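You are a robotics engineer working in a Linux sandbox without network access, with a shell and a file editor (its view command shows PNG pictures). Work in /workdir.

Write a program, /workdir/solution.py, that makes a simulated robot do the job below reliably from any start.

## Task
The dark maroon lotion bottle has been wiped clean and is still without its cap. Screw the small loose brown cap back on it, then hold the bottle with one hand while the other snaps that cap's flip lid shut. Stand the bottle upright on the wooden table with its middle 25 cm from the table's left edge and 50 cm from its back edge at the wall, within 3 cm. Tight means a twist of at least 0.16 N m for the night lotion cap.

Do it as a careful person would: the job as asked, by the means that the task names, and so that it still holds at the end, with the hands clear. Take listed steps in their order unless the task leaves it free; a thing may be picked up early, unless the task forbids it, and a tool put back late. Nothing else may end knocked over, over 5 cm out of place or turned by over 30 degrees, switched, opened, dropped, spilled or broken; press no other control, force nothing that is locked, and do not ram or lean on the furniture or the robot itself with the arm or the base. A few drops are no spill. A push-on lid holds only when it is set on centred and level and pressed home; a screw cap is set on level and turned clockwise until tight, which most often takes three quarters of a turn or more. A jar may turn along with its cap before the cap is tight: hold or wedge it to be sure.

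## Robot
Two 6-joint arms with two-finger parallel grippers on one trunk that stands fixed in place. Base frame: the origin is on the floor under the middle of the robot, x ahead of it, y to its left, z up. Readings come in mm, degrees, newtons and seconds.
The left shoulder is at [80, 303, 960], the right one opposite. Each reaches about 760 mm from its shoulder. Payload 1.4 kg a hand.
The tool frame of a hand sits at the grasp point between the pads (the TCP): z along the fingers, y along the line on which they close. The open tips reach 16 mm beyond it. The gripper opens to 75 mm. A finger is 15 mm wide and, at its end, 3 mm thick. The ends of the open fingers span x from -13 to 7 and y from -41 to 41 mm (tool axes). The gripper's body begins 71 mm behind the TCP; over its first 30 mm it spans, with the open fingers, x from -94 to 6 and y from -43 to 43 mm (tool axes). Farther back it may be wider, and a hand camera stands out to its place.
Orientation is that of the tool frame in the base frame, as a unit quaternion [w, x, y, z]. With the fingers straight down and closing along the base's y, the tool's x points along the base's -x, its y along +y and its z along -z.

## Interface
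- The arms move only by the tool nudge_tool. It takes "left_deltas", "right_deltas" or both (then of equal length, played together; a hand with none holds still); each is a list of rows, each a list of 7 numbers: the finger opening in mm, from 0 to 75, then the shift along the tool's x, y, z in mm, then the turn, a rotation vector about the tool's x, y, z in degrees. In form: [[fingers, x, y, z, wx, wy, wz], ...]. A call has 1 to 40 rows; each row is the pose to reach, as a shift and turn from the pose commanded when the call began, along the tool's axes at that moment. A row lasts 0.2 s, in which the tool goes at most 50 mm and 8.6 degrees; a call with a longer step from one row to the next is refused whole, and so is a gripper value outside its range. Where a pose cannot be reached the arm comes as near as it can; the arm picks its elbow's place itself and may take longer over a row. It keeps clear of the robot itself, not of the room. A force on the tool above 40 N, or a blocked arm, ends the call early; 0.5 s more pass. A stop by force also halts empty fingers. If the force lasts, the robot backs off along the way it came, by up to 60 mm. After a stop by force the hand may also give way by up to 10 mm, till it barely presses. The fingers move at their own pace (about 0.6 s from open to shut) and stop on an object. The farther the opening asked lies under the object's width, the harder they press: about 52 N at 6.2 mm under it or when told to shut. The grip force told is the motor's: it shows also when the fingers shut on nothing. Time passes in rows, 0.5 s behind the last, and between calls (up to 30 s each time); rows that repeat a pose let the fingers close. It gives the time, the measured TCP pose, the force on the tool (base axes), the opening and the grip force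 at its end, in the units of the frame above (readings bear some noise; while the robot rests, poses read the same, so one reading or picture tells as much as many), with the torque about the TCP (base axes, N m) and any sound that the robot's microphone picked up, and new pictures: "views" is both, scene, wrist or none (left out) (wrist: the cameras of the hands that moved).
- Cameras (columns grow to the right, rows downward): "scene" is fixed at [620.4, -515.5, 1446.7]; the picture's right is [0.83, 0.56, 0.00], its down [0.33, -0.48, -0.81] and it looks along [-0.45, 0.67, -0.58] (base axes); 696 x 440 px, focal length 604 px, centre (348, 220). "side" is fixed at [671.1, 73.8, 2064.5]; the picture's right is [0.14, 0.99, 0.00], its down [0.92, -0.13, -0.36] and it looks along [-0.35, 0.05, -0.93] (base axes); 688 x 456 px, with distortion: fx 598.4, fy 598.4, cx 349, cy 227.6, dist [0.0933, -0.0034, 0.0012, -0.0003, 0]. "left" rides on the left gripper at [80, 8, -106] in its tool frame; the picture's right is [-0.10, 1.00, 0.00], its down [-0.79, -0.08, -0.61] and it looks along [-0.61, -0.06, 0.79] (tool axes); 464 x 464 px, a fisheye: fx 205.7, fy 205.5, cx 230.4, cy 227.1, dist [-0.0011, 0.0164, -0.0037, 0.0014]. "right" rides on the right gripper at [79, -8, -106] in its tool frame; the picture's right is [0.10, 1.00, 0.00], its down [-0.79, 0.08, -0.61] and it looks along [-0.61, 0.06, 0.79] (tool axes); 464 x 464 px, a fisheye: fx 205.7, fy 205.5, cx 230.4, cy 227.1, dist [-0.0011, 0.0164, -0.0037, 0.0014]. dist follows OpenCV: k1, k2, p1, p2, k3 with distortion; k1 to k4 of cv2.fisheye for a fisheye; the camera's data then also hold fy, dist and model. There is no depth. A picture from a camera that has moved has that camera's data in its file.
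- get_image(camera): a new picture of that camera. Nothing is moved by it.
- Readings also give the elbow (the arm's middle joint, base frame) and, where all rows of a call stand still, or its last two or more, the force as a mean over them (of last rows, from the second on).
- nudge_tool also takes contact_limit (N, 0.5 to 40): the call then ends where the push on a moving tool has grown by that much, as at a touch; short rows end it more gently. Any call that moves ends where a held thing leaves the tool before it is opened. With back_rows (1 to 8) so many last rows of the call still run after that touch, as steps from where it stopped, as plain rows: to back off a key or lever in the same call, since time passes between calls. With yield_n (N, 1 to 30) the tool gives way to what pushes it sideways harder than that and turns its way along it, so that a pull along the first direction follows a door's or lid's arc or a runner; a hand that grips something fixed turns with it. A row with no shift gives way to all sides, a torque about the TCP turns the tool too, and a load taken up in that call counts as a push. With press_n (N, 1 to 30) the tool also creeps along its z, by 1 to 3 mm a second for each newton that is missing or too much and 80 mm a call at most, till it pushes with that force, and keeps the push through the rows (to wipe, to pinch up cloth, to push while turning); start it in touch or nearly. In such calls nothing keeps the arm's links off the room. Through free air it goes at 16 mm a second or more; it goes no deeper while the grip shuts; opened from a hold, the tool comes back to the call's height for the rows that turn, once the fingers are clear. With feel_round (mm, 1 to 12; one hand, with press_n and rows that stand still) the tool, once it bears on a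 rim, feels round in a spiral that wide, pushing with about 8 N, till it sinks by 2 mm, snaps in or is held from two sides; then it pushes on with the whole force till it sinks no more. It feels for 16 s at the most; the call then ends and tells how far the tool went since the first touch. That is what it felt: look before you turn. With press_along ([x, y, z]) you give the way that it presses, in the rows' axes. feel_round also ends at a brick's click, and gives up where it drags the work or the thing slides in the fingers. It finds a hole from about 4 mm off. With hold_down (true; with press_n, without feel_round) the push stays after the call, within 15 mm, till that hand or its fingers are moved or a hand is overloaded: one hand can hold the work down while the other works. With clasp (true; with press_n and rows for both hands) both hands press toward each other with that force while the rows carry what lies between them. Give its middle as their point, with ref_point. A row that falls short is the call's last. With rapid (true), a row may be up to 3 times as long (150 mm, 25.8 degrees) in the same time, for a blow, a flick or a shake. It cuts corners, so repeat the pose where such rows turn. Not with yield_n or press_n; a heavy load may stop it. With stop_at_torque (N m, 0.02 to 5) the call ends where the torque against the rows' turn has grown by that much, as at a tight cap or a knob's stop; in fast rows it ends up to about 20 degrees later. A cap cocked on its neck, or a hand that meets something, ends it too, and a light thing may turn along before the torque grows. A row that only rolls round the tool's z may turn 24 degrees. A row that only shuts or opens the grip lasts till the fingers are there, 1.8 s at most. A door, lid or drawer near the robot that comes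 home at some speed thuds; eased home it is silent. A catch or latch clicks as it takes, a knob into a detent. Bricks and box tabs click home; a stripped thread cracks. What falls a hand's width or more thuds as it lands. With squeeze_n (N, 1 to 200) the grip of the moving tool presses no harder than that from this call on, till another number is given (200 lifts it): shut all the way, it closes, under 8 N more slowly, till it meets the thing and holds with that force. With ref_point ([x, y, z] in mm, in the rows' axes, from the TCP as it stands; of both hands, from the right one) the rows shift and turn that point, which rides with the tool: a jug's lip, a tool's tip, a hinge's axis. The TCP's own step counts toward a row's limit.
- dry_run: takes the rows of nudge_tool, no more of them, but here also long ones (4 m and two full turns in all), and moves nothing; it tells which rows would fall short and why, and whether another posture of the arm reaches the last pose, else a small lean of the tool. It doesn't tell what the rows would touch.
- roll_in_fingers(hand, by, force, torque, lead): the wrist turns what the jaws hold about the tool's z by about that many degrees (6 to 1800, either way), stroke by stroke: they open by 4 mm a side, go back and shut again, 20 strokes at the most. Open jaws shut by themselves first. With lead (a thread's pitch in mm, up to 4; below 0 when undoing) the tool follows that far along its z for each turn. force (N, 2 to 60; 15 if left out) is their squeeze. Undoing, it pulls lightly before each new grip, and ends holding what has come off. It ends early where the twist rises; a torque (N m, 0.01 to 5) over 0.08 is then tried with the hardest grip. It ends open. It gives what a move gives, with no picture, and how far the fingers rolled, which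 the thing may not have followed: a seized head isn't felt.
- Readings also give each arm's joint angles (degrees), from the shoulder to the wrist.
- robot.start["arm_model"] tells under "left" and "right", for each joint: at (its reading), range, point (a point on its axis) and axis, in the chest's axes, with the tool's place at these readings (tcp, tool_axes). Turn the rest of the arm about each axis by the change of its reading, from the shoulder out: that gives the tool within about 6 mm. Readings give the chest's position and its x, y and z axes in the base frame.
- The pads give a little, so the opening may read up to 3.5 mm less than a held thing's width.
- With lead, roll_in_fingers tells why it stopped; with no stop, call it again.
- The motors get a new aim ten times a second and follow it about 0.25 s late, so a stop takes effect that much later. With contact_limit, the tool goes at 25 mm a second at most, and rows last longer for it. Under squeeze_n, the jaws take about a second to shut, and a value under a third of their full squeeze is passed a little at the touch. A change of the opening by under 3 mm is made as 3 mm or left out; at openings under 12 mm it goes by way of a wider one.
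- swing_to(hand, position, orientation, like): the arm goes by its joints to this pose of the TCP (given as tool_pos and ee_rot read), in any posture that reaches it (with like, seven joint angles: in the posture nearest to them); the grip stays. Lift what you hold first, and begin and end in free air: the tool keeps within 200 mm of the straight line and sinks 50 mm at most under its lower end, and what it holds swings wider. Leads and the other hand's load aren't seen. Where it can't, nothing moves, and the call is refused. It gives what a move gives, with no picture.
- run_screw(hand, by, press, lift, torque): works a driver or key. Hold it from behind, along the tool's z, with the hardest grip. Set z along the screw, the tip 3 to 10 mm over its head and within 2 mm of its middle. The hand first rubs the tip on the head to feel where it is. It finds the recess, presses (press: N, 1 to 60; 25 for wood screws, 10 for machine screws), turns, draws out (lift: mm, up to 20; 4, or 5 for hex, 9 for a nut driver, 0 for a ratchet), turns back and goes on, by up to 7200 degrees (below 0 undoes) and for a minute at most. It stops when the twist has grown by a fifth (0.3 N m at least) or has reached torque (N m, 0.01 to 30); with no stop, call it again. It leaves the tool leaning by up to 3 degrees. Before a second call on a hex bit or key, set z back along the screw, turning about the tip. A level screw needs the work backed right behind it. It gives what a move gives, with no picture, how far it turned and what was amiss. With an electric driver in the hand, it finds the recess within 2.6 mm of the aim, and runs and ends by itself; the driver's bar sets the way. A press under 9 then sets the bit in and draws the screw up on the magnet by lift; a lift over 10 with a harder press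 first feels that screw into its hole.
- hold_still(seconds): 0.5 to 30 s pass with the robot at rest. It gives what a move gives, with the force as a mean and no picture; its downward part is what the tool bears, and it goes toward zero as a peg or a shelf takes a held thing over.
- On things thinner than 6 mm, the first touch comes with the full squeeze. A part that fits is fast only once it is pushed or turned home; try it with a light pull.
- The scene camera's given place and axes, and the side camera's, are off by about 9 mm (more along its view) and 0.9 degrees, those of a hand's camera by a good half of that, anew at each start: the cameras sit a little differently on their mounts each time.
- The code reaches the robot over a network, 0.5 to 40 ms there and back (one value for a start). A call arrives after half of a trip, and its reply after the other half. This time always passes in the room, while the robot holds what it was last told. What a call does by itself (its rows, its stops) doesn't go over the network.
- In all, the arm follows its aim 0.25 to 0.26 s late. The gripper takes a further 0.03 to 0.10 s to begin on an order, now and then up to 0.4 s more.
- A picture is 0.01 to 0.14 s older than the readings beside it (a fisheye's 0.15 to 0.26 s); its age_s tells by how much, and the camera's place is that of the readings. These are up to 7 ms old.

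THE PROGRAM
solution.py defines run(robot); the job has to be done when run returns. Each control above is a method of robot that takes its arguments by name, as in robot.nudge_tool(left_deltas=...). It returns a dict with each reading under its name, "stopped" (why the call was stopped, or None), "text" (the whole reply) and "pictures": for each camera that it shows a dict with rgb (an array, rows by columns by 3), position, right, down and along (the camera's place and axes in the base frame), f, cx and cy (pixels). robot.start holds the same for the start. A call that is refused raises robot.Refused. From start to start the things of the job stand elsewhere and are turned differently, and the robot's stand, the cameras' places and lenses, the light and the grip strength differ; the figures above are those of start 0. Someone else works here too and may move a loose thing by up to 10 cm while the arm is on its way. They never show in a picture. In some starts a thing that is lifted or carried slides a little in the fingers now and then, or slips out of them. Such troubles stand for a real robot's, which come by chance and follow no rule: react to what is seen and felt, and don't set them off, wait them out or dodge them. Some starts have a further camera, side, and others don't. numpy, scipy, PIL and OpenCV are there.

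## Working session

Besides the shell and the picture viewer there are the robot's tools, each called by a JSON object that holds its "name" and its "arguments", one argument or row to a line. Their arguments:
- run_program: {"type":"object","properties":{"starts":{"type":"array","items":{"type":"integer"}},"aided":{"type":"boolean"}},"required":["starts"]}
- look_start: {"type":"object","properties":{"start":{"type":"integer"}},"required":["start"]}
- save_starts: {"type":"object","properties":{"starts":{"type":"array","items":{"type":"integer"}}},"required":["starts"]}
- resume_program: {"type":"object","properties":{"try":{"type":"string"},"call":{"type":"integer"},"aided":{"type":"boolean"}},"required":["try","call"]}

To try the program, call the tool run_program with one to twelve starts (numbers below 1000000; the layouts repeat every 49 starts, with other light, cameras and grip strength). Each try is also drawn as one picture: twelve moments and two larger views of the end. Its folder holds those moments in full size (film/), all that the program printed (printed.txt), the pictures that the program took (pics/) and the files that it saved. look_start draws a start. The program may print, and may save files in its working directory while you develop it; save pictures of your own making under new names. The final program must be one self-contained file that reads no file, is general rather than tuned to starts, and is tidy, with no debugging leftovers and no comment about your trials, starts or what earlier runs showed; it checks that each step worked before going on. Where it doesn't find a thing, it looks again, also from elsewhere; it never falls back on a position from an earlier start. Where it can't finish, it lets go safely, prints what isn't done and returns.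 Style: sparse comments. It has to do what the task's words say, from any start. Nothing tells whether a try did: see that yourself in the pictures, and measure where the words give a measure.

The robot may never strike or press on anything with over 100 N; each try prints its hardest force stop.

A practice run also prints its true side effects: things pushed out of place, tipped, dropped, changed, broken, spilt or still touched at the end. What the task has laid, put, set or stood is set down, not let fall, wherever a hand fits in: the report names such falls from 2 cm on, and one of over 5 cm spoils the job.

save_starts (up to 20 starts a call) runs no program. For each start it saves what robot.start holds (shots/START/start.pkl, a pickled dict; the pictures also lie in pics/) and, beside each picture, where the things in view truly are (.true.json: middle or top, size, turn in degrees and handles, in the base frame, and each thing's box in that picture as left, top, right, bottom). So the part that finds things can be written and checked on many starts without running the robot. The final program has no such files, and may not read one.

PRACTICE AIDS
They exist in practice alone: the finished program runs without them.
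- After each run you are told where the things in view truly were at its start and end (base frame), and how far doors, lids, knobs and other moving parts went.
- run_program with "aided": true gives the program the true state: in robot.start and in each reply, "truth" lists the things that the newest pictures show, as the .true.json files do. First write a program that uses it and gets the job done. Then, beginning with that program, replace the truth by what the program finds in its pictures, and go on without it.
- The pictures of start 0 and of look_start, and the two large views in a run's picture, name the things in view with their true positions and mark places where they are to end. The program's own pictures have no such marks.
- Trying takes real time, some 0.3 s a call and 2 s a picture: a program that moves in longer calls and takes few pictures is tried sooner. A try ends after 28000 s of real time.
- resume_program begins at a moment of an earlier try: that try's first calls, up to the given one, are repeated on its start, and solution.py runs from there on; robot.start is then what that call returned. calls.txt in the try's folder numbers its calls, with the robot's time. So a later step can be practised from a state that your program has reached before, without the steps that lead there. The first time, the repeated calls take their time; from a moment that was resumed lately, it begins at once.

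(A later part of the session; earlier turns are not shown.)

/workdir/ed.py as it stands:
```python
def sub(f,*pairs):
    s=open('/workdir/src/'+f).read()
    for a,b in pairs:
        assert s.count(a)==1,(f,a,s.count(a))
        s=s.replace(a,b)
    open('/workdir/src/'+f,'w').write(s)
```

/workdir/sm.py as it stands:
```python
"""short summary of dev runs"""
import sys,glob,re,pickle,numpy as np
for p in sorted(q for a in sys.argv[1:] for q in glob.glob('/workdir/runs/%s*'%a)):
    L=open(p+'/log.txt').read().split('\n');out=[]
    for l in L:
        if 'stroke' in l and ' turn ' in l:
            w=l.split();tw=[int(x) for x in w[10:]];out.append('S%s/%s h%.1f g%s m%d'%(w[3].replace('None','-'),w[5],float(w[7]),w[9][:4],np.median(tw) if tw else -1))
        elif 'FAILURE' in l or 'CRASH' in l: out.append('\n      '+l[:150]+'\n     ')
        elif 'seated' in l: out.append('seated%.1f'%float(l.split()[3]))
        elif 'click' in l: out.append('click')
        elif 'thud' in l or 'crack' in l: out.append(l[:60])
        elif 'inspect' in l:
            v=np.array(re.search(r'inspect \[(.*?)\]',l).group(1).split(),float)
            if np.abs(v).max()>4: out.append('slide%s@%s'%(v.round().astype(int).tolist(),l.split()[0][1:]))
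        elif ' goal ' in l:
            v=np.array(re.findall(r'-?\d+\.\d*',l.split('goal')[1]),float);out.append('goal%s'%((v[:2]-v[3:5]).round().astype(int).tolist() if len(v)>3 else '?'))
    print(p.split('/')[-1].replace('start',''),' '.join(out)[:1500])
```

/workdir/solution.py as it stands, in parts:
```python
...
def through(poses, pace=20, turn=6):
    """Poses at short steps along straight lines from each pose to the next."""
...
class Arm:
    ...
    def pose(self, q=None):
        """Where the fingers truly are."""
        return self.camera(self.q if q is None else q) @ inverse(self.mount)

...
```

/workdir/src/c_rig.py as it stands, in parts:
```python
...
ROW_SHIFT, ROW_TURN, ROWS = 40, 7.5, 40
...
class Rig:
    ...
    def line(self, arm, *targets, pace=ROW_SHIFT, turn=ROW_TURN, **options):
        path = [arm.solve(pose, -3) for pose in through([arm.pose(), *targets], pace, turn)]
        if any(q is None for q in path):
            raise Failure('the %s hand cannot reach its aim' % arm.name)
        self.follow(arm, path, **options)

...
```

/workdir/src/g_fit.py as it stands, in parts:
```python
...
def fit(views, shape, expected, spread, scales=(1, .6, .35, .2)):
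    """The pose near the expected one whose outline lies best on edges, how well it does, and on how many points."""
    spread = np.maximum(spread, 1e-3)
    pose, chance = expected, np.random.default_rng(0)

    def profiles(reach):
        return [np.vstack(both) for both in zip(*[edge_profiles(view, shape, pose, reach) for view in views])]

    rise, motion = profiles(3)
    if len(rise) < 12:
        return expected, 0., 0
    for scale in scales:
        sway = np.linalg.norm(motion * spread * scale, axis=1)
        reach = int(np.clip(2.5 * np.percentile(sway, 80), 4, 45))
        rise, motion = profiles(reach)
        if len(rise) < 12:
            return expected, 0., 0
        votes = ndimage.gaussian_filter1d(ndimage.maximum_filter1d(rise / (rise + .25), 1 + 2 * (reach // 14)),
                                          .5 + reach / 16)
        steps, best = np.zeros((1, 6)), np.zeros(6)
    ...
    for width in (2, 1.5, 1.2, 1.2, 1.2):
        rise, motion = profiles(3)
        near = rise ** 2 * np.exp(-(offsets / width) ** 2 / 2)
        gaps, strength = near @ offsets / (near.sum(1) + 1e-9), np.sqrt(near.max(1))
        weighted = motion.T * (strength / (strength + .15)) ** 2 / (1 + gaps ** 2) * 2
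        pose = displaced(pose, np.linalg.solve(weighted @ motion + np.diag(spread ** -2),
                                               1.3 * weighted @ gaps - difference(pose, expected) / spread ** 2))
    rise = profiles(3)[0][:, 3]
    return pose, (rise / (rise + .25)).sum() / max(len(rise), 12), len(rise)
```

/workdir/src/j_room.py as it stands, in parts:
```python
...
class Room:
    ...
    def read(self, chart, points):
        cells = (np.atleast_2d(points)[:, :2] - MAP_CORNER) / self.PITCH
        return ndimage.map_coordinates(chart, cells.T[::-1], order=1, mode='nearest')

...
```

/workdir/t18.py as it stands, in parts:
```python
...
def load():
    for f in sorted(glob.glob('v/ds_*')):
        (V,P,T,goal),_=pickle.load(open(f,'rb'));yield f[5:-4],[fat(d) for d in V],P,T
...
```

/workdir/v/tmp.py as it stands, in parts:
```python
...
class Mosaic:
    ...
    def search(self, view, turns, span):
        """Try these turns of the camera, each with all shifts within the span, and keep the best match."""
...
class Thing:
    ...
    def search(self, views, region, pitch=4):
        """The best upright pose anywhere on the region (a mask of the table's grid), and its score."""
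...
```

{"name": "run_program", "arguments": {
  "starts": [276,205,206,207,208,210,211,212,213,214,215,216]
}}

```text
start 276: the program ran to its end; ended at 372 s after 318 calls; force stops 0; side effects: none; picture: runs/030_start276/film.png
truly, at the start (base frame, mm): night lotion bottle middle [613.0, -192.0, 815.0], turned 162.0 degrees; night lotion flip lid middle [442.0, 0.0, 783.0], turned to 100.0 degrees (shut 0.0, open 150.0); wooden table top [547.0, -280.0, 750.0], turned -90.0 degrees; night lotion cap middle [421.0, 0.0, 759.0], turned -90.0 degrees; crumpled wet wipe middle [594.0, -326.0, 762.0], its own corners [[528.0, -287.0, 778.0], [560.0, -363.0, 753.0], [630.0, -380.0, 770.0], [619.0, -283.0, 753.0]], 54% lying open
truly, at the end (base frame, mm): night lotion bottle middle [550.0, 103.0, 815.0], turned 151.0 degrees; night lotion flip lid middle [549.0, 103.0, 893.0], turned to -0.0 degrees (shut 0.0, open 150.0); wooden table top [547.0, -280.0, 750.0], turned -90.0 degrees; crumpled wet wipe middle [594.0, -326.0, 762.0], its own corners [[528.0, -287.0, 778.0], [560.0, -363.0, 753.0], [630.0, -380.0, 770.0], [619.0, -283.0, 753.0]], 54% lying open; night lotion cap middle [550.0, 103.0, 880.0], turned -40.0 degrees; fresh wet wipe middle [639.0, -441.0, 760.0], its own corners [[564.0, -423.0, 760.0], [564.0, -460.0, 760.0], [714.0, -460.0, 760.0], [714.0, -422.0, 760.0]], 65% lying open; pack of wet wipes middle [640.0, -442.0, 759.0]; plastic basket middle [673.0, -394.0, 788.0], turned -90.0 degrees
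truly, parts that move: night lotion flip lid turns from 0 (shut) to 150 (open) degrees: 100 at the start, -0 to 100.4 on the way, -0 at the end; elbow rub flip lid turns from 0 (shut) to 150 (open) degrees: -0 at the start, -0 to -0 on the way, -0 at the end; hand lotion flip lid turns from 0 (shut) to 150 (open) degrees: -0 at the start, -0 to -0 on the way, -0 at the end; foot talc flip lid turns from 0 (shut) to 150 (open) degrees: -0 at the start, -0 to -0 on the way, -0 at the end
Done.

start 205: the program ran to its end; ended at 348 s after 297 calls; force stops 0; side effects: none; picture: runs/030_start205/film.png
truly, at the start (base frame, mm): night lotion bottle middle [377.0, -98.0, 815.0], turned -148.0 degrees; night lotion flip lid middle [360.0, 0.0, 783.0], turned to 100.0 degrees (shut 0.0, open 150.0); wooden table top [597.0, -280.0, 750.0], turned -90.0 degrees; night lotion cap middle [339.0, 0.0, 759.0], turned -90.0 degrees
truly, at the end (base frame, mm): night lotion bottle middle [602.0, 101.0, 815.0], turned 151.0 degrees; night lotion flip lid middle [602.0, 100.0, 893.0], turned to -0.0 degrees (shut 0.0, open 150.0); wooden table top [597.0, -280.0, 750.0], turned -90.0 degrees; crumpled wet wipe middle [644.0, -326.0, 762.0], its own corners [[578.0, -287.0, 778.0], [610.0, -363.0, 753.0], [680.0, -380.0, 770.0], [669.0, -283.0, 753.0]], 54% lying open; night lotion cap middle [602.0, 101.0, 880.0], turned -40.0 degrees
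truly, parts that move: night lotion flip lid turns from 0 (shut) to 150 (open) degrees: 100 at the start, -0 to 100.4 on the way, -0 at the end; elbow rub flip lid turns from 0 (shut) to 150 (open) degrees: -0 at the start, -0 to -0 on the way, -0 at the end; hand lotion flip lid turns from 0 (shut) to 150 (open) degrees: -0 at the start, -0 to -0 on the way, -0 at the end; foot talc flip lid turns from 0 (shut) to 150 (open) degrees: -0 at the start, -0 to -0 on the way, -0 at the end
Done.

start 206: the program ran to its end; ended at 349 s after 300 calls; force stops 0; side effects: none; picture: runs/030_start206/film.png
truly, at the start (base frame, mm): night lotion bottle middle [504.0, 47.0, 815.0], turned -56.0 degrees; night lotion flip lid middle [421.0, 143.0, 783.0], turned to 100.0 degrees (shut 0.0, open 150.0); wooden table top [597.0, -330.0, 750.0], turned -90.0 degrees; night lotion cap middle [400.0, 143.0, 759.0], turned -90.0 degrees
truly, at the end (base frame, mm): night lotion bottle middle [598.0, 51.0, 815.0], turned -23.0 degrees; night lotion flip lid middle [598.0, 50.0, 893.0], turned to -0.0 degrees (shut 0.0, open 150.0); wooden table top [597.0, -330.0, 750.0], turned -90.0 degrees; crumpled wet wipe middle [644.0, -376.0, 762.0], its own corners [[578.0, -337.0, 778.0], [610.0, -413.0, 753.0], [680.0, -430.0, 770.0], [669.0, -333.0, 753.0]], 54% lying open
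truly, parts that move: night lotion flip lid turns from 0 (shut) to 150 (open) degrees: 100 at the start, -0 to 100.4 on the way, -0 at the end; elbow rub flip lid turns from 0 (shut) to 150 (open) degrees: -0 at the start, -0 to -0 on the way, -0 at the end; hand lotion flip lid turns from 0 (shut) to 150 (open) degrees: -0 at the start, -0 to -0 on the way, -0 at the end; foot talc flip lid turns from 0 (shut) to 150 (open) degrees: -0 at the start, -0 to -0 on the way, -0 at the end
Done.

start 207: the program ran to its end; ended at 342 s after 295 calls; force stops 0; side effects: none; picture: runs/030_start207/film.png
truly, at the start (base frame, mm): night lotion bottle middle [566.0, -104.0, 815.0], turned 64.0 degrees; night lotion flip lid middle [474.0, 50.0, 783.0], turned to 100.0 degrees (shut 0.0, open 150.0); wooden table top [548.0, -230.0, 750.0], turned -90.0 degrees; night lotion cap middle [453.0, 50.0, 759.0], turned -90.0 degrees; dish cloth middle [543.0, -692.0, 751.0], its own corners [[448.0, -593.0, 751.0], [443.0, -781.0, 751.0], [631.0, -788.0, 751.0], [637.0, -600.0, 751.0]], 100% lying open; crumpled wet wipe middle [594.0, -276.0, 762.0], its own corners [[528.0, -237.0, 778.0], [560.0, -313.0, 753.0], [630.0, -330.0, 770.0], [619.0, -233.0, 753.0]], 54% lying open; fresh wet wipe middle [640.0, -391.0, 760.0], its own corners [[564.0, -372.0, 760.0], [565.0, -410.0, 760.0], [715.0, -410.0, 760.0], [714.0, -372.0, 760.0]], 65% lying open; pack of wet wipes middle [640.0, -392.0, 759.0]
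truly, at the end (base frame, mm): night lotion bottle middle [556.0, 153.0, 815.0], turned 151.0 degrees; night lotion flip lid middle [556.0, 153.0, 893.0], turned to -0.0 degrees (shut 0.0, open 150.0); wooden table top [548.0, -230.0, 750.0], turned -90.0 degrees; night lotion cap middle [556.0, 153.0, 880.0], turned -40.0 degrees; crumpled wet wipe middle [594.0, -276.0, 762.0], its own corners [[528.0, -237.0, 778.0], [560.0, -313.0, 753.0], [630.0, -330.0, 770.0], [619.0, -233.0, 753.0]], 54% lying open; fresh wet wipe middle [640.0, -391.0, 760.0], its own corners [[564.0, -372.0, 760.0], [565.0, -410.0, 760.0], [715.0, -410.0, 760.0], [714.0, -372.0, 760.0]], 65% lying open; pack of wet wipes middle [640.0, -392.0, 759.0]; plastic basket middle [673.0, -343.0, 788.0], turned -90.0 degrees
truly, parts that move: night lotion flip lid turns from 0 (shut) to 150 (open) degrees: 100 at the start, -0 to 100.4 on the way, -0 at the end; elbow rub flip lid turns from 0 (shut) to 150 (open) degrees: -0 at the start, -0 to -0 on the way, -0 at the end; hand lotion flip lid turns from 0 (shut) to 150 (open) degrees: -0 at the start, -0 to -0 on the way, -0 at the end; foot talc flip lid turns from 0 (shut) to 150 (open) degrees: -0 at the start, -0 to -0 on the way, -0 at the end
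Done.

start 208: the program ran to its end; ended at 361 s after 307 calls; force stops 0; side effects: none; picture: runs/030_start208/film.png
truly, at the start (base frame, mm): night lotion bottle middle [397.0, -144.0, 815.0], turned -168.0 degrees; night lotion flip lid middle [321.0, -30.0, 783.0], turned to 100.0 degrees (shut 0.0, open 150.0); wooden table top [497.0, -230.0, 750.0], turned -90.0 degrees; night lotion cap middle [300.0, -30.0, 759.0], turned -90.0 degrees; crumpled wet wipe middle [544.0, -276.0, 762.0], its own corners [[478.0, -237.0, 778.0], [510.0, -313.0, 753.0], [580.0, -330.0, 770.0], [569.0, -233.0, 753.0]], 54% lying open; plastic basket middle [623.0, -344.0, 788.0], turned -90.0 degrees; fresh wet wipe middle [589.0, -391.0, 760.0], its own corners [[514.0, -373.0, 760.0], [514.0, -410.0, 760.0], [664.0, -410.0, 760.0], [664.0, -372.0, 760.0]], 65% lying open; pack of wet wipes middle [590.0, -392.0, 759.0]
truly, at the end (base frame, mm): night lotion bottle middle [499.0, 152.0, 815.0], turned 153.0 degrees; night lotion flip lid middle [498.0, 152.0, 893.0], turned to -0.0 degrees (shut 0.0, open 150.0); wooden table top [497.0, -230.0, 750.0], turned -90.0 degrees; night lotion cap middle [499.0, 152.0, 880.0], turned -50.0 degrees; crumpled wet wipe middle [544.0, -276.0, 762.0], its own corners [[478.0, -237.0, 778.0], [510.0, -313.0, 753.0], [580.0, -330.0, 770.0], [569.0, -233.0, 753.0]], 54% lying open; fresh wet wipe middle [589.0, -391.0, 760.0], its own corners [[514.0, -373.0, 760.0], [514.0, -410.0, 760.0], [664.0, -410.0, 760.0], [664.0, -372.0, 760.0]], 65% lying open; pack of wet wipes middle [590.0, -392.0, 759.0]; plastic basket middle [623.0, -344.0, 788.0], turned -90.0 degrees; dish cloth middle [493.0,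 -692.0, 751.0], its own corners [[398.0, -593.0, 751.0], [393.0, -781.0, 751.0], [581.0, -788.0, 751.0], [587.0, -600.0, 751.0]], 100% lying open
truly, parts that move: night lotion flip lid turns from 0 (shut) to 150 (open) degrees: 100 at the start, -0 to 100.4 on the way, -0 at the end; elbow rub flip lid turns from 0 (shut) to 150 (open) degrees: -0 at the start, -0 to -0 on the way, -0 at the end; hand lotion flip lid turns from 0 (shut) to 150 (open) degrees: -0 at the start, -0 to -0 on the way, -0 at the end; foot talc flip lid turns from 0 (shut) to 150 (open) degrees: -0 at the start, -0 to -0 on the way, -0 at the end
Done.

start 210: the program ran to its end; ended at 352 s after 296 calls; force stops 0; side effects: none; picture: runs/030_start210/film.png
truly, at the start (base frame, mm): night lotion bottle middle [430.0, -201.0, 815.0], turned -160.0 degrees; night lotion flip lid middle [343.0, 0.0, 783.0], turned to 100.0 degrees (shut 0.0, open 150.0); wooden table top [597.0, -280.0, 750.0], turned -90.0 degrees; night lotion cap middle [322.0, 0.0, 759.0], turned -90.0 degrees
truly, at the end (base frame, mm): night lotion bottle middle [605.0, 102.0, 815.0], turned 153.0 degrees; night lotion flip lid middle [605.0, 102.0, 893.0], turned to -0.0 degrees (shut 0.0, open 150.0); wooden table top [597.0, -280.0, 750.0], turned -90.0 degrees; crumpled wet wipe middle [644.0, -326.0, 762.0], its own corners [[578.0, -287.0, 778.0], [610.0, -363.0, 753.0], [680.0, -380.0, 770.0], [669.0, -283.0, 753.0]], 54% lying open; night lotion cap middle [605.0, 102.0, 880.0], turned -41.0 degrees
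truly, parts that move: night lotion flip lid turns from 0 (shut) to 150 (open) degrees: 100 at the start, -0 to 100.4 on the way, -0 at the end; elbow rub flip lid turns from 0 (shut) to 150 (open) degrees: -0 at the start, -0 to -0 on the way, -0 at the end; hand lotion flip lid turns from 0 (shut) to 150 (open) degrees: -0 at the start, -0 to -0 on the way, -0 at the end; foot talc flip lid turns from 0 (shut) to 150 (open) degrees: -0 at the start, -0 to -0 on the way, -0 at the end
Trouble: the right hand cannot reach its aim
Done.

start 211: the program ran to its end; ended at 314 s after 269 calls; force stops 0; side effects: none; picture: runs/030_start211/film.png
truly, at the start (base frame, mm): night lotion bottle middle [446.0, -194.0, 815.0], turned 125.0 degrees; night lotion flip lid middle [383.0, 50.0, 783.0], turned to 100.0 degrees (shut 0.0, open 150.0); wooden table top [597.0, -230.0, 750.0], turned -90.0 degrees; night lotion cap middle [362.0, 50.0, 759.0], turned -90.0 degrees
truly, at the end (base frame, mm): night lotion bottle middle [598.0, 154.0, 815.0], turned 154.0 degrees; night lotion flip lid middle [598.0, 154.0, 893.0], turned to -0.0 degrees (shut 0.0, open 150.0); wooden table top [597.0, -230.0, 750.0], turned -90.0 degrees; night lotion cap middle [598.0, 154.0, 880.0], turned -39.0 degrees; crumpled wet wipe middle [644.0, -276.0, 762.0], its own corners [[578.0, -237.0, 778.0], [610.0, -313.0, 753.0], [680.0, -330.0, 770.0], [669.0, -233.0, 753.0]], 54% lying open
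truly, parts that move: night lotion flip lid turns from 0 (shut) to 150 (open) degrees: 100 at the start, -0 to 100.4 on the way, -0 at the end; elbow rub flip lid turns from 0 (shut) to 150 (open) degrees: -0 at the start, -0 to -0 on the way, -0 at the end; hand lotion flip lid turns from 0 (shut) to 150 (open) degrees: -0 at the start, -0 to -0 on the way, -0 at the end; foot talc flip lid turns from 0 (shut) to 150 (open) degrees: -0 at the start, -0 to -0 on the way, -0 at the end
Done.

start 212: the program ran to its end; ended at 353 s after 301 calls; force stops 0; side effects: none; picture: runs/030_start212/film.png
truly, at the start (base frame, mm): night lotion bottle middle [417.0, 26.0, 815.0], turned 77.0 degrees; night lotion flip lid middle [421.0, 151.0, 783.0], turned to 100.0 degrees (shut 0.0, open 150.0); wooden table top [598.0, -280.0, 750.0], turned -90.0 degrees; night lotion cap middle [400.0, 151.0, 759.0], turned -90.0 degrees
truly, at the end (base frame, mm): night lotion bottle middle [600.0, 101.0, 815.0], turned 151.0 degrees; night lotion flip lid middle [599.0, 101.0, 893.0], turned to -0.0 degrees (shut 0.0, open 150.0); wooden table top [598.0, -280.0, 750.0], turned -90.0 degrees; crumpled wet wipe middle [644.0, -326.0, 762.0], its own corners [[578.0, -287.0, 778.0], [610.0, -363.0, 753.0], [680.0, -380.0, 770.0], [669.0, -283.0, 753.0]], 54% lying open; night lotion cap middle [600.0, 101.0, 880.0], turned -42.0 degrees
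truly, parts that move: night lotion flip lid turns from 0 (shut) to 150 (open) degrees: 100 at the start, -0 to 100.4 on the way, -0 at the end; elbow rub flip lid turns from 0 (shut) to 150 (open) degrees: -0 at the start, -0 to -0 on the way, -0 at the end; hand lotion flip lid turns from 0 (shut) to 150 (open) degrees: -0 at the start, -0 to -0 on the way, -0 at the end; foot talc flip lid turns from 0 (shut) to 150 (open) degrees: -0 at the start, -0 to -0 on the way, -0 at the end
Done.

start 213: the program ran to its end; ended at 357 s after 309 calls; force stops 0; side effects: none; picture: runs/030_start213/film.png
truly, at the start (base frame, mm): night lotion bottle middle [610.0, -165.0, 815.0], turned 12.0 degrees; night lotion flip lid middle [502.0, -50.0, 783.0], turned to 100.0 degrees (shut 0.0, open 150.0); wooden table top [548.0, -330.0, 750.0], turned -90.0 degrees; night lotion cap middle [481.0, -50.0, 759.0], turned -90.0 degrees; crumpled wet wipe middle [594.0, -376.0, 762.0], its own corners [[528.0, -337.0, 778.0], [560.0, -413.0, 753.0], [630.0, -430.0, 770.0], [619.0, -333.0, 753.0]], 54% lying open
truly, at the end (base frame, mm): night lotion bottle middle [556.0, 54.0, 815.0], turned -26.0 degrees; night lotion flip lid middle [555.0, 54.0, 893.0], turned to -0.0 degrees (shut 0.0, open 150.0); wooden table top [548.0, -330.0, 750.0], turned -90.0 degrees; crumpled wet wipe middle [594.0, -376.0, 762.0], its own corners [[528.0, -337.0, 778.0], [560.0, -413.0, 753.0], [630.0, -430.0, 770.0], [619.0, -333.0, 753.0]], 54% lying open; fresh wet wipe middle [640.0, -491.0, 760.0], its own corners [[564.0, -472.0, 760.0], [565.0, -510.0, 760.0], [715.0, -510.0, 760.0], [714.0, -472.0, 760.0]], 65% lying open; pack of wet wipes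 middle [640.0, -492.0, 759.0]; plastic basket middle [673.0, -443.0, 788.0], turned -90.0 degrees
truly, parts that move: night lotion flip lid turns from 0 (shut) to 150 (open) degrees: 100 at the start, -0 to 100.5 on the way, -0 at the end; elbow rub flip lid turns from 0 (shut) to 150 (open) degrees: -0 at the start, -0 to -0 on the way, -0 at the end; hand lotion flip lid turns from 0 (shut) to 150 (open) degrees: -0 at the start, -0 to -0 on the way, -0 at the end; foot talc flip lid turns from 0 (shut) to 150 (open) degrees: -0 at the start, -0 to -0 on the way, -0 at the end
Done.

start 214: the program ran to its end; ended at 339 s after 291 calls; force stops 0; side effects: none; picture: runs/030_start214/film.png
truly, at the start (base frame, mm): night lotion bottle middle [463.0, -209.0, 815.0], turned 175.0 degrees; night lotion flip lid middle [383.0, -50.0, 783.0], turned to 100.0 degrees (shut 0.0, open 150.0); wooden table top [497.0, -330.0, 750.0], turned -90.0 degrees; night lotion cap middle [362.0, -50.0, 759.0], turned -90.0 degrees; crumpled wet wipe middle [544.0, -376.0, 762.0], its own corners [[478.0, -337.0, 778.0], [510.0, -413.0, 753.0], [580.0, -430.0, 770.0], [569.0, -333.0, 753.0]], 54% lying open; plastic basket middle [623.0, -444.0, 788.0], turned -90.0 degrees; fresh wet wipe middle [589.0, -491.0, 760.0], its own corners [[514.0, -473.0, 760.0], [514.0, -510.0, 760.0], [664.0, -510.0, 760.0], [664.0, -472.0, 760.0]], 65% lying open; pack of wet wipes middle [590.0, -492.0, 759.0]; folded wet wipe middle [658.0, -370.0, 755.0], its own corners [[625.0, -332.0, 753.0], [624.0, -332.0, 753.0], [625.0, -333.0, 754.0], [626.0, -333.0, 754.0]], 27% lying open
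truly, at the end (base frame, mm): night lotion bottle middle [500.0, 51.0, 815.0], turned 154.0 degrees; night lotion flip lid middle [500.0, 51.0, 893.0], turned to -0.0 degrees (shut 0.0, open 150.0); wooden table top [497.0, -330.0, 750.0], turned -90.0 degrees; crumpled wet wipe middle [544.0, -376.0, 762.0], its own corners [[478.0, -337.0, 778.0], [510.0, -413.0, 753.0], [580.0, -430.0, 770.0], [569.0, -333.0, 753.0]], 54% lying open; fresh wet wipe middle [589.0, -491.0, 760.0], its own corners [[514.0, -473.0, 760.0], [514.0, -510.0, 760.0], [664.0, -510.0, 760.0], [664.0, -472.0, 760.0]], 65% lying open; pack of wet wipes middle [590.0, -492.0, 759.0]; plastic basket middle [623.0, -444.0, 788.0], turned -90.0 degrees; night lotion cap middle [500.0, 51.0, 880.0], turned -38.0 degrees; folded wet wipe middle [658.0, -370.0, 755.0], its own corners [[625.0, -332.0, 753.0], [624.0, -332.0, 753.0], [625.0, -333.0, 754.0], [626.0, -333.0, 754.0]], 27% lying open
truly, parts that move: night lotion flip lid turns from 0 (shut) to 150 (open) degrees: 100 at the start, -0 to 100.4 on the way, -0 at the end; elbow rub flip lid turns from 0 (shut) to 150 (open) degrees: -0 at the start, -0 to -0 on the way, -0 at the end; hand lotion flip lid turns from 0 (shut) to 150 (open) degrees: -0 at the start, -0 to -0 on the way, -0 at the end; foot talc flip lid turns from 0 (shut) to 150 (open) degrees: -0 at the start, -0 to -0 on the way, -0 at the end
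Done.

start 215: the program ran to its end; ended at 364 s after 310 calls; force stops 0; side effects: none; picture: runs/030_start215/film.png
truly, at the start (base frame, mm): night lotion bottle middle [598.0, -147.0, 815.0], turned -129.0 degrees; night lotion flip lid middle [562.0, -50.0, 783.0], turned to 100.0 degrees (shut 0.0, open 150.0); wooden table top [597.0, -330.0, 750.0], turned -90.0 degrees; night lotion cap middle [541.0, -50.0, 759.0], turned -90.0 degrees; crumpled wet wipe middle [644.0, -376.0, 762.0], its own corners [[578.0, -337.0, 778.0], [610.0, -413.0, 753.0], [680.0, -430.0, 770.0], [669.0, -333.0, 753.0]], 54% lying open
truly, at the end (base frame, mm): night lotion bottle middle [609.0, 52.0, 815.0], turned 154.0 degrees; night lotion flip lid middle [608.0, 52.0, 893.0], turned to -0.0 degrees (shut 0.0, open 150.0); wooden table top [597.0, -330.0, 750.0], turned -90.0 degrees; crumpled wet wipe middle [644.0, -376.0, 762.0], its own corners [[578.0, -337.0, 778.0], [610.0, -413.0, 753.0], [680.0, -430.0, 770.0], [669.0, -333.0, 753.0]], 54% lying open
truly, parts that move: night lotion flip lid turns from 0 (shut) to 150 (open) degrees: 100 at the start, -0 to 100.4 on the way, -0 at the end; elbow rub flip lid turns from 0 (shut) to 150 (open) degrees: -0 at the start, -0 to -0 on the way, -0 at the end; hand lotion flip lid turns from 0 (shut) to 150 (open) degrees: -0 at the start, -0 to -0 on the way, -0 at the end; foot talc flip lid turns from 0 (shut) to 150 (open) degrees: -0 at the start, -0 to -0 on the way, -0 at the end
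Done.

start 216: the program ran to its end; ended at 359 s after 307 calls; force stops 0; side effects: none; picture: runs/030_start216/film.png
truly, at the start (base frame, mm): night lotion bottle middle [486.0, -81.0, 815.0], turned -134.0 degrees; night lotion flip lid middle [371.0, 123.0, 783.0], turned to 100.0 degrees (shut 0.0, open 150.0); wooden table top [547.0, -330.0, 750.0], turned -90.0 degrees; night lotion cap middle [350.0, 123.0, 759.0], turned -90.0 degrees; crumpled wet wipe middle [594.0, -376.0, 762.0], its own corners [[528.0, -337.0, 778.0], [560.0, -413.0, 753.0], [630.0, -430.0, 770.0], [619.0, -333.0, 753.0]], 54% lying open; fresh wet wipe middle [639.0, -491.0, 760.0], its own corners [[564.0, -473.0, 760.0], [564.0, -510.0, 760.0], [714.0, -510.0, 760.0], [714.0, -472.0, 760.0]], 65% lying open; pack of wet wipes middle [640.0, -492.0, 759.0]
truly, at the end (base frame, mm): night lotion bottle middle [548.0, 52.0, 815.0], turned 154.0 degrees; night lotion flip lid middle [548.0, 52.0, 893.0], turned to -0.0 degrees (shut 0.0, open 150.0); wooden table top [547.0, -330.0, 750.0], turned -90.0 degrees; crumpled wet wipe middle [594.0, -376.0, 762.0], its own corners [[528.0, -337.0, 778.0], [560.0, -413.0, 753.0], [630.0, -430.0, 770.0], [619.0, -333.0, 753.0]], 54% lying open; fresh wet wipe middle [639.0, -491.0, 760.0], its own corners [[564.0, -473.0, 760.0], [564.0, -510.0, 760.0], [714.0, -510.0, 760.0], [714.0, -472.0, 760.0]], 65% lying open; pack of wet wipes middle [640.0, -492.0, 759.0]; night lotion cap middle [548.0, 52.0, 880.0], turned -41.0 degrees
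truly, parts that move: night lotion flip lid turns from 0 (shut) to 150 (open) degrees: 100 at the start, -0 to 100.4 on the way, -0 at the end; elbow rub flip lid turns from 0 (shut) to 150 (open) degrees: -0 at the start, -0 to -0 on the way, -0 at the end; hand lotion flip lid turns from 0 (shut) to 150 (open) degrees: -0 at the start, -0 to -0 on the way, -0 at the end; foot talc flip lid turns from 0 (shut) to 150 (open) degrees: -0 at the start, -0 to -0 on the way, -0 at the end
Done.
```

```bash
cd /workdir; python3 sm.py 030; grep -n -B14 -A22 FAILURE runs/030_start210/log.txt | cut -c1-170
```

```text
030_205 goal? slide[5, 0, 20, 0, 1, 1]@89 S-/52 h-6.8 g29.5 m8 seated-6.7 S-/182 h-6.1 g29.5 m7 S182/364 h-10.4 g28.9 m9 S4/368 h-10.8 g29.2 m46 click slide[-2, 0, 5, 0, -2, 0]@289
030_206 goal? S-/52 h-5.7 g29.5 m9 seated-5.5 S-/182 h-5.8 g29.5 m8 S182/364 h-9.4 g29.2 m9 S4/368 h-11.6 g29.2 m51 click
030_207 goal? slide[0, -1, 5, 0, 0, 0]@86 S-/52 h-4.9 g29.6 m9 seated-4.7 S-/182 h-5.0 g29.6 m8 S184/366 h-9.3 g28.9 m10 S4/370 h-9.4 g28.9 m49 click
030_208 goal? S-/52 h-5.7 g29.7 m10 seated-5.9 S-/182 h-6.0 g29.7 m8 S-/366 h-9.8 g29.0 m9 S12/378 h-11.9 g29.4 m38 click
030_210 goal? 
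      [96 124] FAILURE in let_go : the right hand cannot reach its aim
      S-/52 h-7.2 g29.6 m8 seated-7.2 S-/182 h-6.4 g29.6 m8 S182/364 h-10.0 g28.9 m10 S4/368 h-11.0 g28.9 m47 click
030_211 goal? S-/52 h-6.8 g29.6 m7 seated-6.8 S-/182 h-6.2 g29.6 m8 S-/360 h-7.9 g28.7 m9 S8/368 h-8.8 g28.7 m35 click slide[-3, 1, 25, -5, 12, -1]@261
030_212 goal? slide[2, 0, 24, 1, 0, 3]@89 S-/52 h-5.4 g29.6 m8 seated-5.3 S-/182 h-5.5 g29.6 m8 S184/366 h-9.4 g29.1 m10 S4/370 h-8.5 g28.9 m48 click slide[-1, 0, 6, 0, 1, 0]@293
030_213 goal? S-/52 h-5.5 g29.5 m8 seated-5.5 S-/182 h-5.3 g29.5 m8 S-/368 h-10.6 g29.2 m10 S10/378 h-9.1 g29.0 m33 click
030_214 goal? S-/52 h-6.7 g29.5 m8 seated-6.5 S-/182 h-6.7 g29.5 m8 S182/364 h-9.3 g28.8 m10 S4/368 h-9.4 g28.8 m47 click
030_215 goal? S-/52 h-4.9 g29.6 m9 seated-4.8 S-/182 h-5.0 g29.6 m9 S182/364 h-9.3 g28.9 m10 S4/368 h-8.6 g28.9 m51 click
030_216 goal? S-/52 h-5.7 g29.7 m6 seated-5.7 S-/182 h-5.5 g29.4 m7 S184/366 h-10.0 g29.2 m8 S4/370 h-9.3 g29.2 m49 click
030_276 goal? S-/52 h-5.9 g29.5 m7 seated-5.8 S-/182 h-5.7 g29.5 m7 S184/366 h-10.2 g29.2 m10 S4/370 h-8.9 g29.0 m41 click
23-[62 89] hold_bottle
24-[62 89] take right bottle az0 p45 w34
25-[67 93]    spot= bottle 1.66 (426.5 -198.8 750.0 y19 t0.0) T-
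26-[67 93]    spot= cap 2.00 (450.7 229.7 750.0 y-32 t0.0) T-
27-[70 95]    spot= bottle 1.60 (426.7 -199.4 750.0 y19 t0.0) T-
28-[73 98]    spot= bottle 1.59 (426.2 -199.4 750.0 y19 t0.0) T-
29-[76 101]    spot= bottle 1.66 (425.8 -199.3 750.0 y20 t0.0) T-
30-[79 104]    spot= bottle 1.69 (426.0 -199.5 750.0 y18 t0.0) T-
31-[82 107]    spot= bottle 1.64 (425.7 -199.0 750.0 y21 t0.0) T-
32-[86 111]    inspect [ 1.1  0.1 -0.1 -0.1  1.1  0.1] g 34.60 (426.3 -198.3 750.1 y21 t1.1) T-
33-[86 111]    grip 34.60 vs plan [ 1.7  0.   0.5  0.3  1.2 -3.6]
34-[86 111] bring right (405.0 100.0 750.0 y-20 t0.0)
35-[92 119]    inspect [ 0.1 -0.   0.   0.   0.1  0. ] g 34.60 (403.8 99.0 767.5 y-20 t0.5) T-
36-[94 121] let_go
37:[96 124] FAILURE in let_go : the right hand cannot reach its aim
38-[96 124] recover
39-[96 124] withdraw
40-[96 124] withdraw
41-[98 130] screw_cap
42-[98 130] ready_cap
43-[98 130] hold_bottle
44-[98 130] take right bottle az0 p21u w34
45-[103 137]    spot= bottle 1.66 (405.7 99.5 750.0 y-21 t0.0) T-
46-[103 137]    spot= cap 2.01 (450.4 230.0 750.0 y-31 t0.0) T-
47-[106 140]    spot= bottle 1.56 (406.0 99.0 750.0 y-20 t0.0) T-
48-[109 143]    spot= bottle 1.34 (405.2 99.2 750.0 y-20 t0.0) T-
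49-[112 146]    spot= bottle 1.39 (405.3 98.9 750.0 y-21 t0.0) T-
50-[116 150]    inspect [ 1.2 -0.  -1.5  0.4  1.  -0. ] g 34.60 (405.2 98.4 751.6 y-21 t1.1) T-
51-[116 150]    grip 34.60 vs plan [ 1.7 -0.  -2.5  1.   0.7  0.2]
52-[116 150] take left cap az0 p90 w29
53-[121 153]    spot= cap 2.02 (450.1 230.1 750.0 y-30 t0.0) T-
54-[124 156]    spot= cap 1.58 (449.5 230.7 750.0 y-31 t0.0) T-
55-[127 159]    spot= cap 1.60 (449.9 230.5 750.0 y-31 t0.0) T-
56-[130 161]    spot= cap 1.61 (450.2 230.1 750.0 y-31 t0.0) T-
57-[134 165]    inspect [ 1.2 -0.3 -1.8 -0.   0.4  0. ] g 29.60 (449.7 231.3 751.9 y-31 t0.4) T-
58-[134 165]    grip 29.60 vs plan [-0.8 -0.3 -1.6  0.1  0.9 -0. ]
59-[137 170] centre_cap
```

```bash
cd /workdir && cat > t36.py <<'E'
import glob,re,json,numpy as np
def truth(s):
    T={}
    for f in glob.glob(f'shots/{s}/pics/*.true.json'):
        for t in json.load(open(f))['things']: T[t['name']]=t
    return T
n=0;worst=[]
for p in sorted(glob.glob('runs/0[23]*')):
    try: L=open(p+'/log.txt').read()
    except FileNotFoundError: continue
    s=int(p.split('start')[1].split('_')[0]);T=truth(s%49)
    for name in 'bottle','cap':
        m=re.search(r'spot %s [\d.]+ \(([-\d.]+) ([-\d.]+)'%name,L)
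        if m and 'night lotion '+name in T:
            d=np.hypot(*(np.array(m.groups(),float)-T['night lotion '+name]['centre'][:2]));n+=1;worst.append((round(d),p,name))
print(n,sorted(worst)[-8:])
E
python3 t36.py
```

```text
172 [(10, 'runs/030_start215', 'bottle'), (11, 'runs/028_start144', 'cap'), (12, 'runs/022_start132', 'bottle'), (12, 'runs/024_start132', 'bottle'), (12, 'runs/025_start132', 'bottle'), (12, 'runs/029_start230', 'bottle'), (14, 'runs/025_start117', 'cap'), (15, 'runs/025_start117', 'bottle')]
```

```bash
cd /workdir && grep -n "fit(\|options\|turn=\|checked\|\.given\|rounds" src/[a-z]_*.py | cut -c1-170; grep -n "#" src/[a-z]_*.py | cut -c1-170
```

```text
src/a_geom.py:95:def through(poses, pace=20, turn=6):
src/c_rig.py:47:    def play(self, arm, poses, opening=None, **options):
src/c_rig.py:56:            reply = self.call('nudge_tool', **{arm.name + '_deltas': rows}, **options)
src/c_rig.py:74:    def follow(self, arm, path, laden=False, **options):
src/c_rig.py:81:        self.play(arm, poses + poses[-1:], **options)
src/c_rig.py:83:    def line(self, arm, *targets, pace=ROW_SHIFT, turn=ROW_TURN, **options):
src/c_rig.py:87:        self.follow(arm, path, **options)
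src/d_view.py:33:        self.pose = self.given = camera_pose(picture)
src/e_map.py:74:    def align(self, view, expected, doubt, rounds=6, reach=500):
src/e_map.py:77:        for _ in range(rounds):
src/e_map.py:95:    def adjust(self, views, doubt, rounds):
src/e_map.py:98:        for _ in range(rounds):
src/e_map.py:118:            errors = np.concatenate([difference(view.pose, view.given) for view in views])
src/g_fit.py:89:def fit(views, shape, expected, spread, scales=(1, .6, .35, .2)):
src/h_eyes.py:38:        view.pose, view.contrasts = inverse(arm.read) @ view.given, [blur(view.rgb[..., 1].astype(np.float32), .9)]
src/h_eyes.py:39:        tool, quality, _ = fit([view], Fingertips(arm.grip), np.eye(4), np.array([5, 5, 6, .4, .4, .4]))
src/h_eyes.py:109:                view.given, view.pose, doubt = arm.sources(view.q)[0], arm.camera(view.q), arm.doubt(view.q)
src/i_things.py:79:        pose, quality, _ = fit(views, self.solid, expected, np.array(spread, float), scales)
src/j_room.py:44:    slope, offset = np.polyfit(runs[on], reaches[on], 1)
src/k_plan.py:124:        options = [(grasp.cost + place.cost, k, place.pose) for k, (_, grasp) in enumerate(takes) for place in places]
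src/k_plan.py:126:        for _, k, end in sorted(options, key=lambda option: option[0]):
src/l_hands.py:24:        self.things, self.loads, self.rounds = [self.bottle, self.cap], {}, 0
src/l_hands.py:29:        turn = (0, 20, -20)[self.rounds % 3]
src/l_hands.py:47:        self.rounds += 1
src/l_hands.py:61:    def go(self, arm, pose, opening=None, checked=True, wary=False):
src/l_hands.py:68:            if path is None and checked:
src/l_hands.py:88:            self.go(arm, PARK[arm.name], 75, checked=False)
src/l_hands.py:109:        self.rounds += 1
src/l_hands.py:143:    def come_down(self, arm, target, height, pace, **options):
src/l_hands.py:147:        self.rig.line(arm, *[above] * int(aside), raised(target, height), pace=pace, **options)
src/l_hands.py:187:            slide, quality, _ = fit([view], thing.solid.placed(lying), np.eye(4), np.array(spread, float))
src/m_job.py:224:            self.go(left, above, 60, checked=False)
src/b_arm.py:3:# ---------------------------------------------------------------- arms
src/b_arm.py:8:# Spread of the six joints' angles, of the camera's mount and of the arm's stand (shifts, then turns).
src/c_rig.py:3:# ---------------------------------------------------------------- moving
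src/d_view.py:3:# ---------------------------------------------------------------- pictures
src/e_map.py:3:# ---------------------------------------------------------------- the table's grain as a map
src/g_fit.py:3:# ---------------------------------------------------------------- outlines
src/h_eyes.py:3:# ---------------------------------------------------------------- cameras
src/i_things.py:3:# ---------------------------------------------------------------- the bottle and its cap
src/j_room.py:3:# ---------------------------------------------------------------- the table and what stands on it
src/k_plan.py:3:# ---------------------------------------------------------------- planning
src/l_hands.py:3:# ---------------------------------------------------------------- looking for things, taking and placing them
src/l_hands.py:9:# How far a load may have sunk in the fingers, and the spread of its pose about that.
src/m_job.py:3:# ---------------------------------------------------------------- the job
```

```bash
cd /workdir && python3 - <<'E'
from ed import sub
sub('c_rig.py',
("def play(self, arm, poses, opening=None, **options):","def play(self, arm, poses, opening=None):"),
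("**{arm.name + '_deltas': rows}, **options)","**{arm.name + '_deltas': rows})"),
("def follow(self, arm, path, laden=False, **options):","def follow(self, arm, path, laden=False, opening=None):"),
("self.play(arm, poses + poses[-1:], **options)","self.play(arm, poses + poses[-1:], opening)"),
("def line(self, arm, *targets, pace=ROW_SHIFT, turn=ROW_TURN, **options):","def line(self, arm, *targets, pace=ROW_SHIFT, laden=False):"),
("through([arm.pose(), *targets], pace, turn)","through([arm.pose(), *targets], pace, ROW_TURN)"),
("self.follow(arm, path, **options)","self.follow(arm, path, laden)"))
sub('l_hands.py',
("def come_down(self, arm, target, height, pace, **options):","def come_down(self, arm, target, height, pace, laden=False):"),
("pace=pace, **options)","pace=pace, laden=laden)"),
("slide, quality, _ = fit(","slide, quality = fit("))
sub('h_eyes.py',("tool, quality, _ = fit(","tool, quality = fit("))
sub('i_things.py',("pose, quality, _ = fit(","pose, quality = fit("))
s=open('src/g_fit.py').read()
s=s.replace("return expected, 0., 0\n","return expected, 0.\n").replace("/ max(len(rise), 12), len(rise)","/ max(len(rise), 12)").replace("lies best on edges, how well it does, and on how many points.","lies best on edges, and how well it does.")
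open('src/g_fit.py','w').write(s)
E
grep -n "\.line(\|\.follow(\|\.play(" src/[a-z]_*.py | grep -o "[a-z_]*=" | sort | uniq -c; ./bld.sh src/[a-z]_*.py; python3 lint.py; grep -n "open(\|pickle\|truth\|spy\|import" solution.py; python3 -m pyflakes solution.py 2>&1 | head; tail -20 solution.py; cp solution.py bak/final_031.py; cp -r src bak/src_031
```

```text
      3 laden=
      2 opening=
     20 pace=
unused ['_']
undefined ['refusal', 'trouble']
astray {'self'}
route {'self'}
track {'self'}
1850 lines
5:from collections import namedtuple
6:from contextlib import suppress
7:from copy import copy
8:from functools import lru_cache
10:import cv2
11:import numpy as np
12:from scipy import fft, linalg, ndimage, spatial
13:from scipy.spatial.transform import Rotation
python3.13: No module named pyflakes
                if tries:
                    self.recover()
                step()
                return True
            except Exception as trouble:
                print('Trouble:', trouble)
        return False


def run(robot):
    job = Job(robot)
    steps = [(job.survey, 'finding the bottle, its cap and the edges of the table'),
             (job.choose_work_place, 'finding a place to work'),
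             (job.screw_cap, 'screwing the cap on'),
             (job.shut_lid, 'snapping the lid shut'),
             (job.carry_to_goal, 'standing the bottle in its place')]
    while steps and job.attempt(steps[0][0]):
        steps.pop(0)
    job.clear_hands(keep_hold=False)
    print('Not done: ' + '; '.join(name for _, name in steps) if steps else 'Done.')
```

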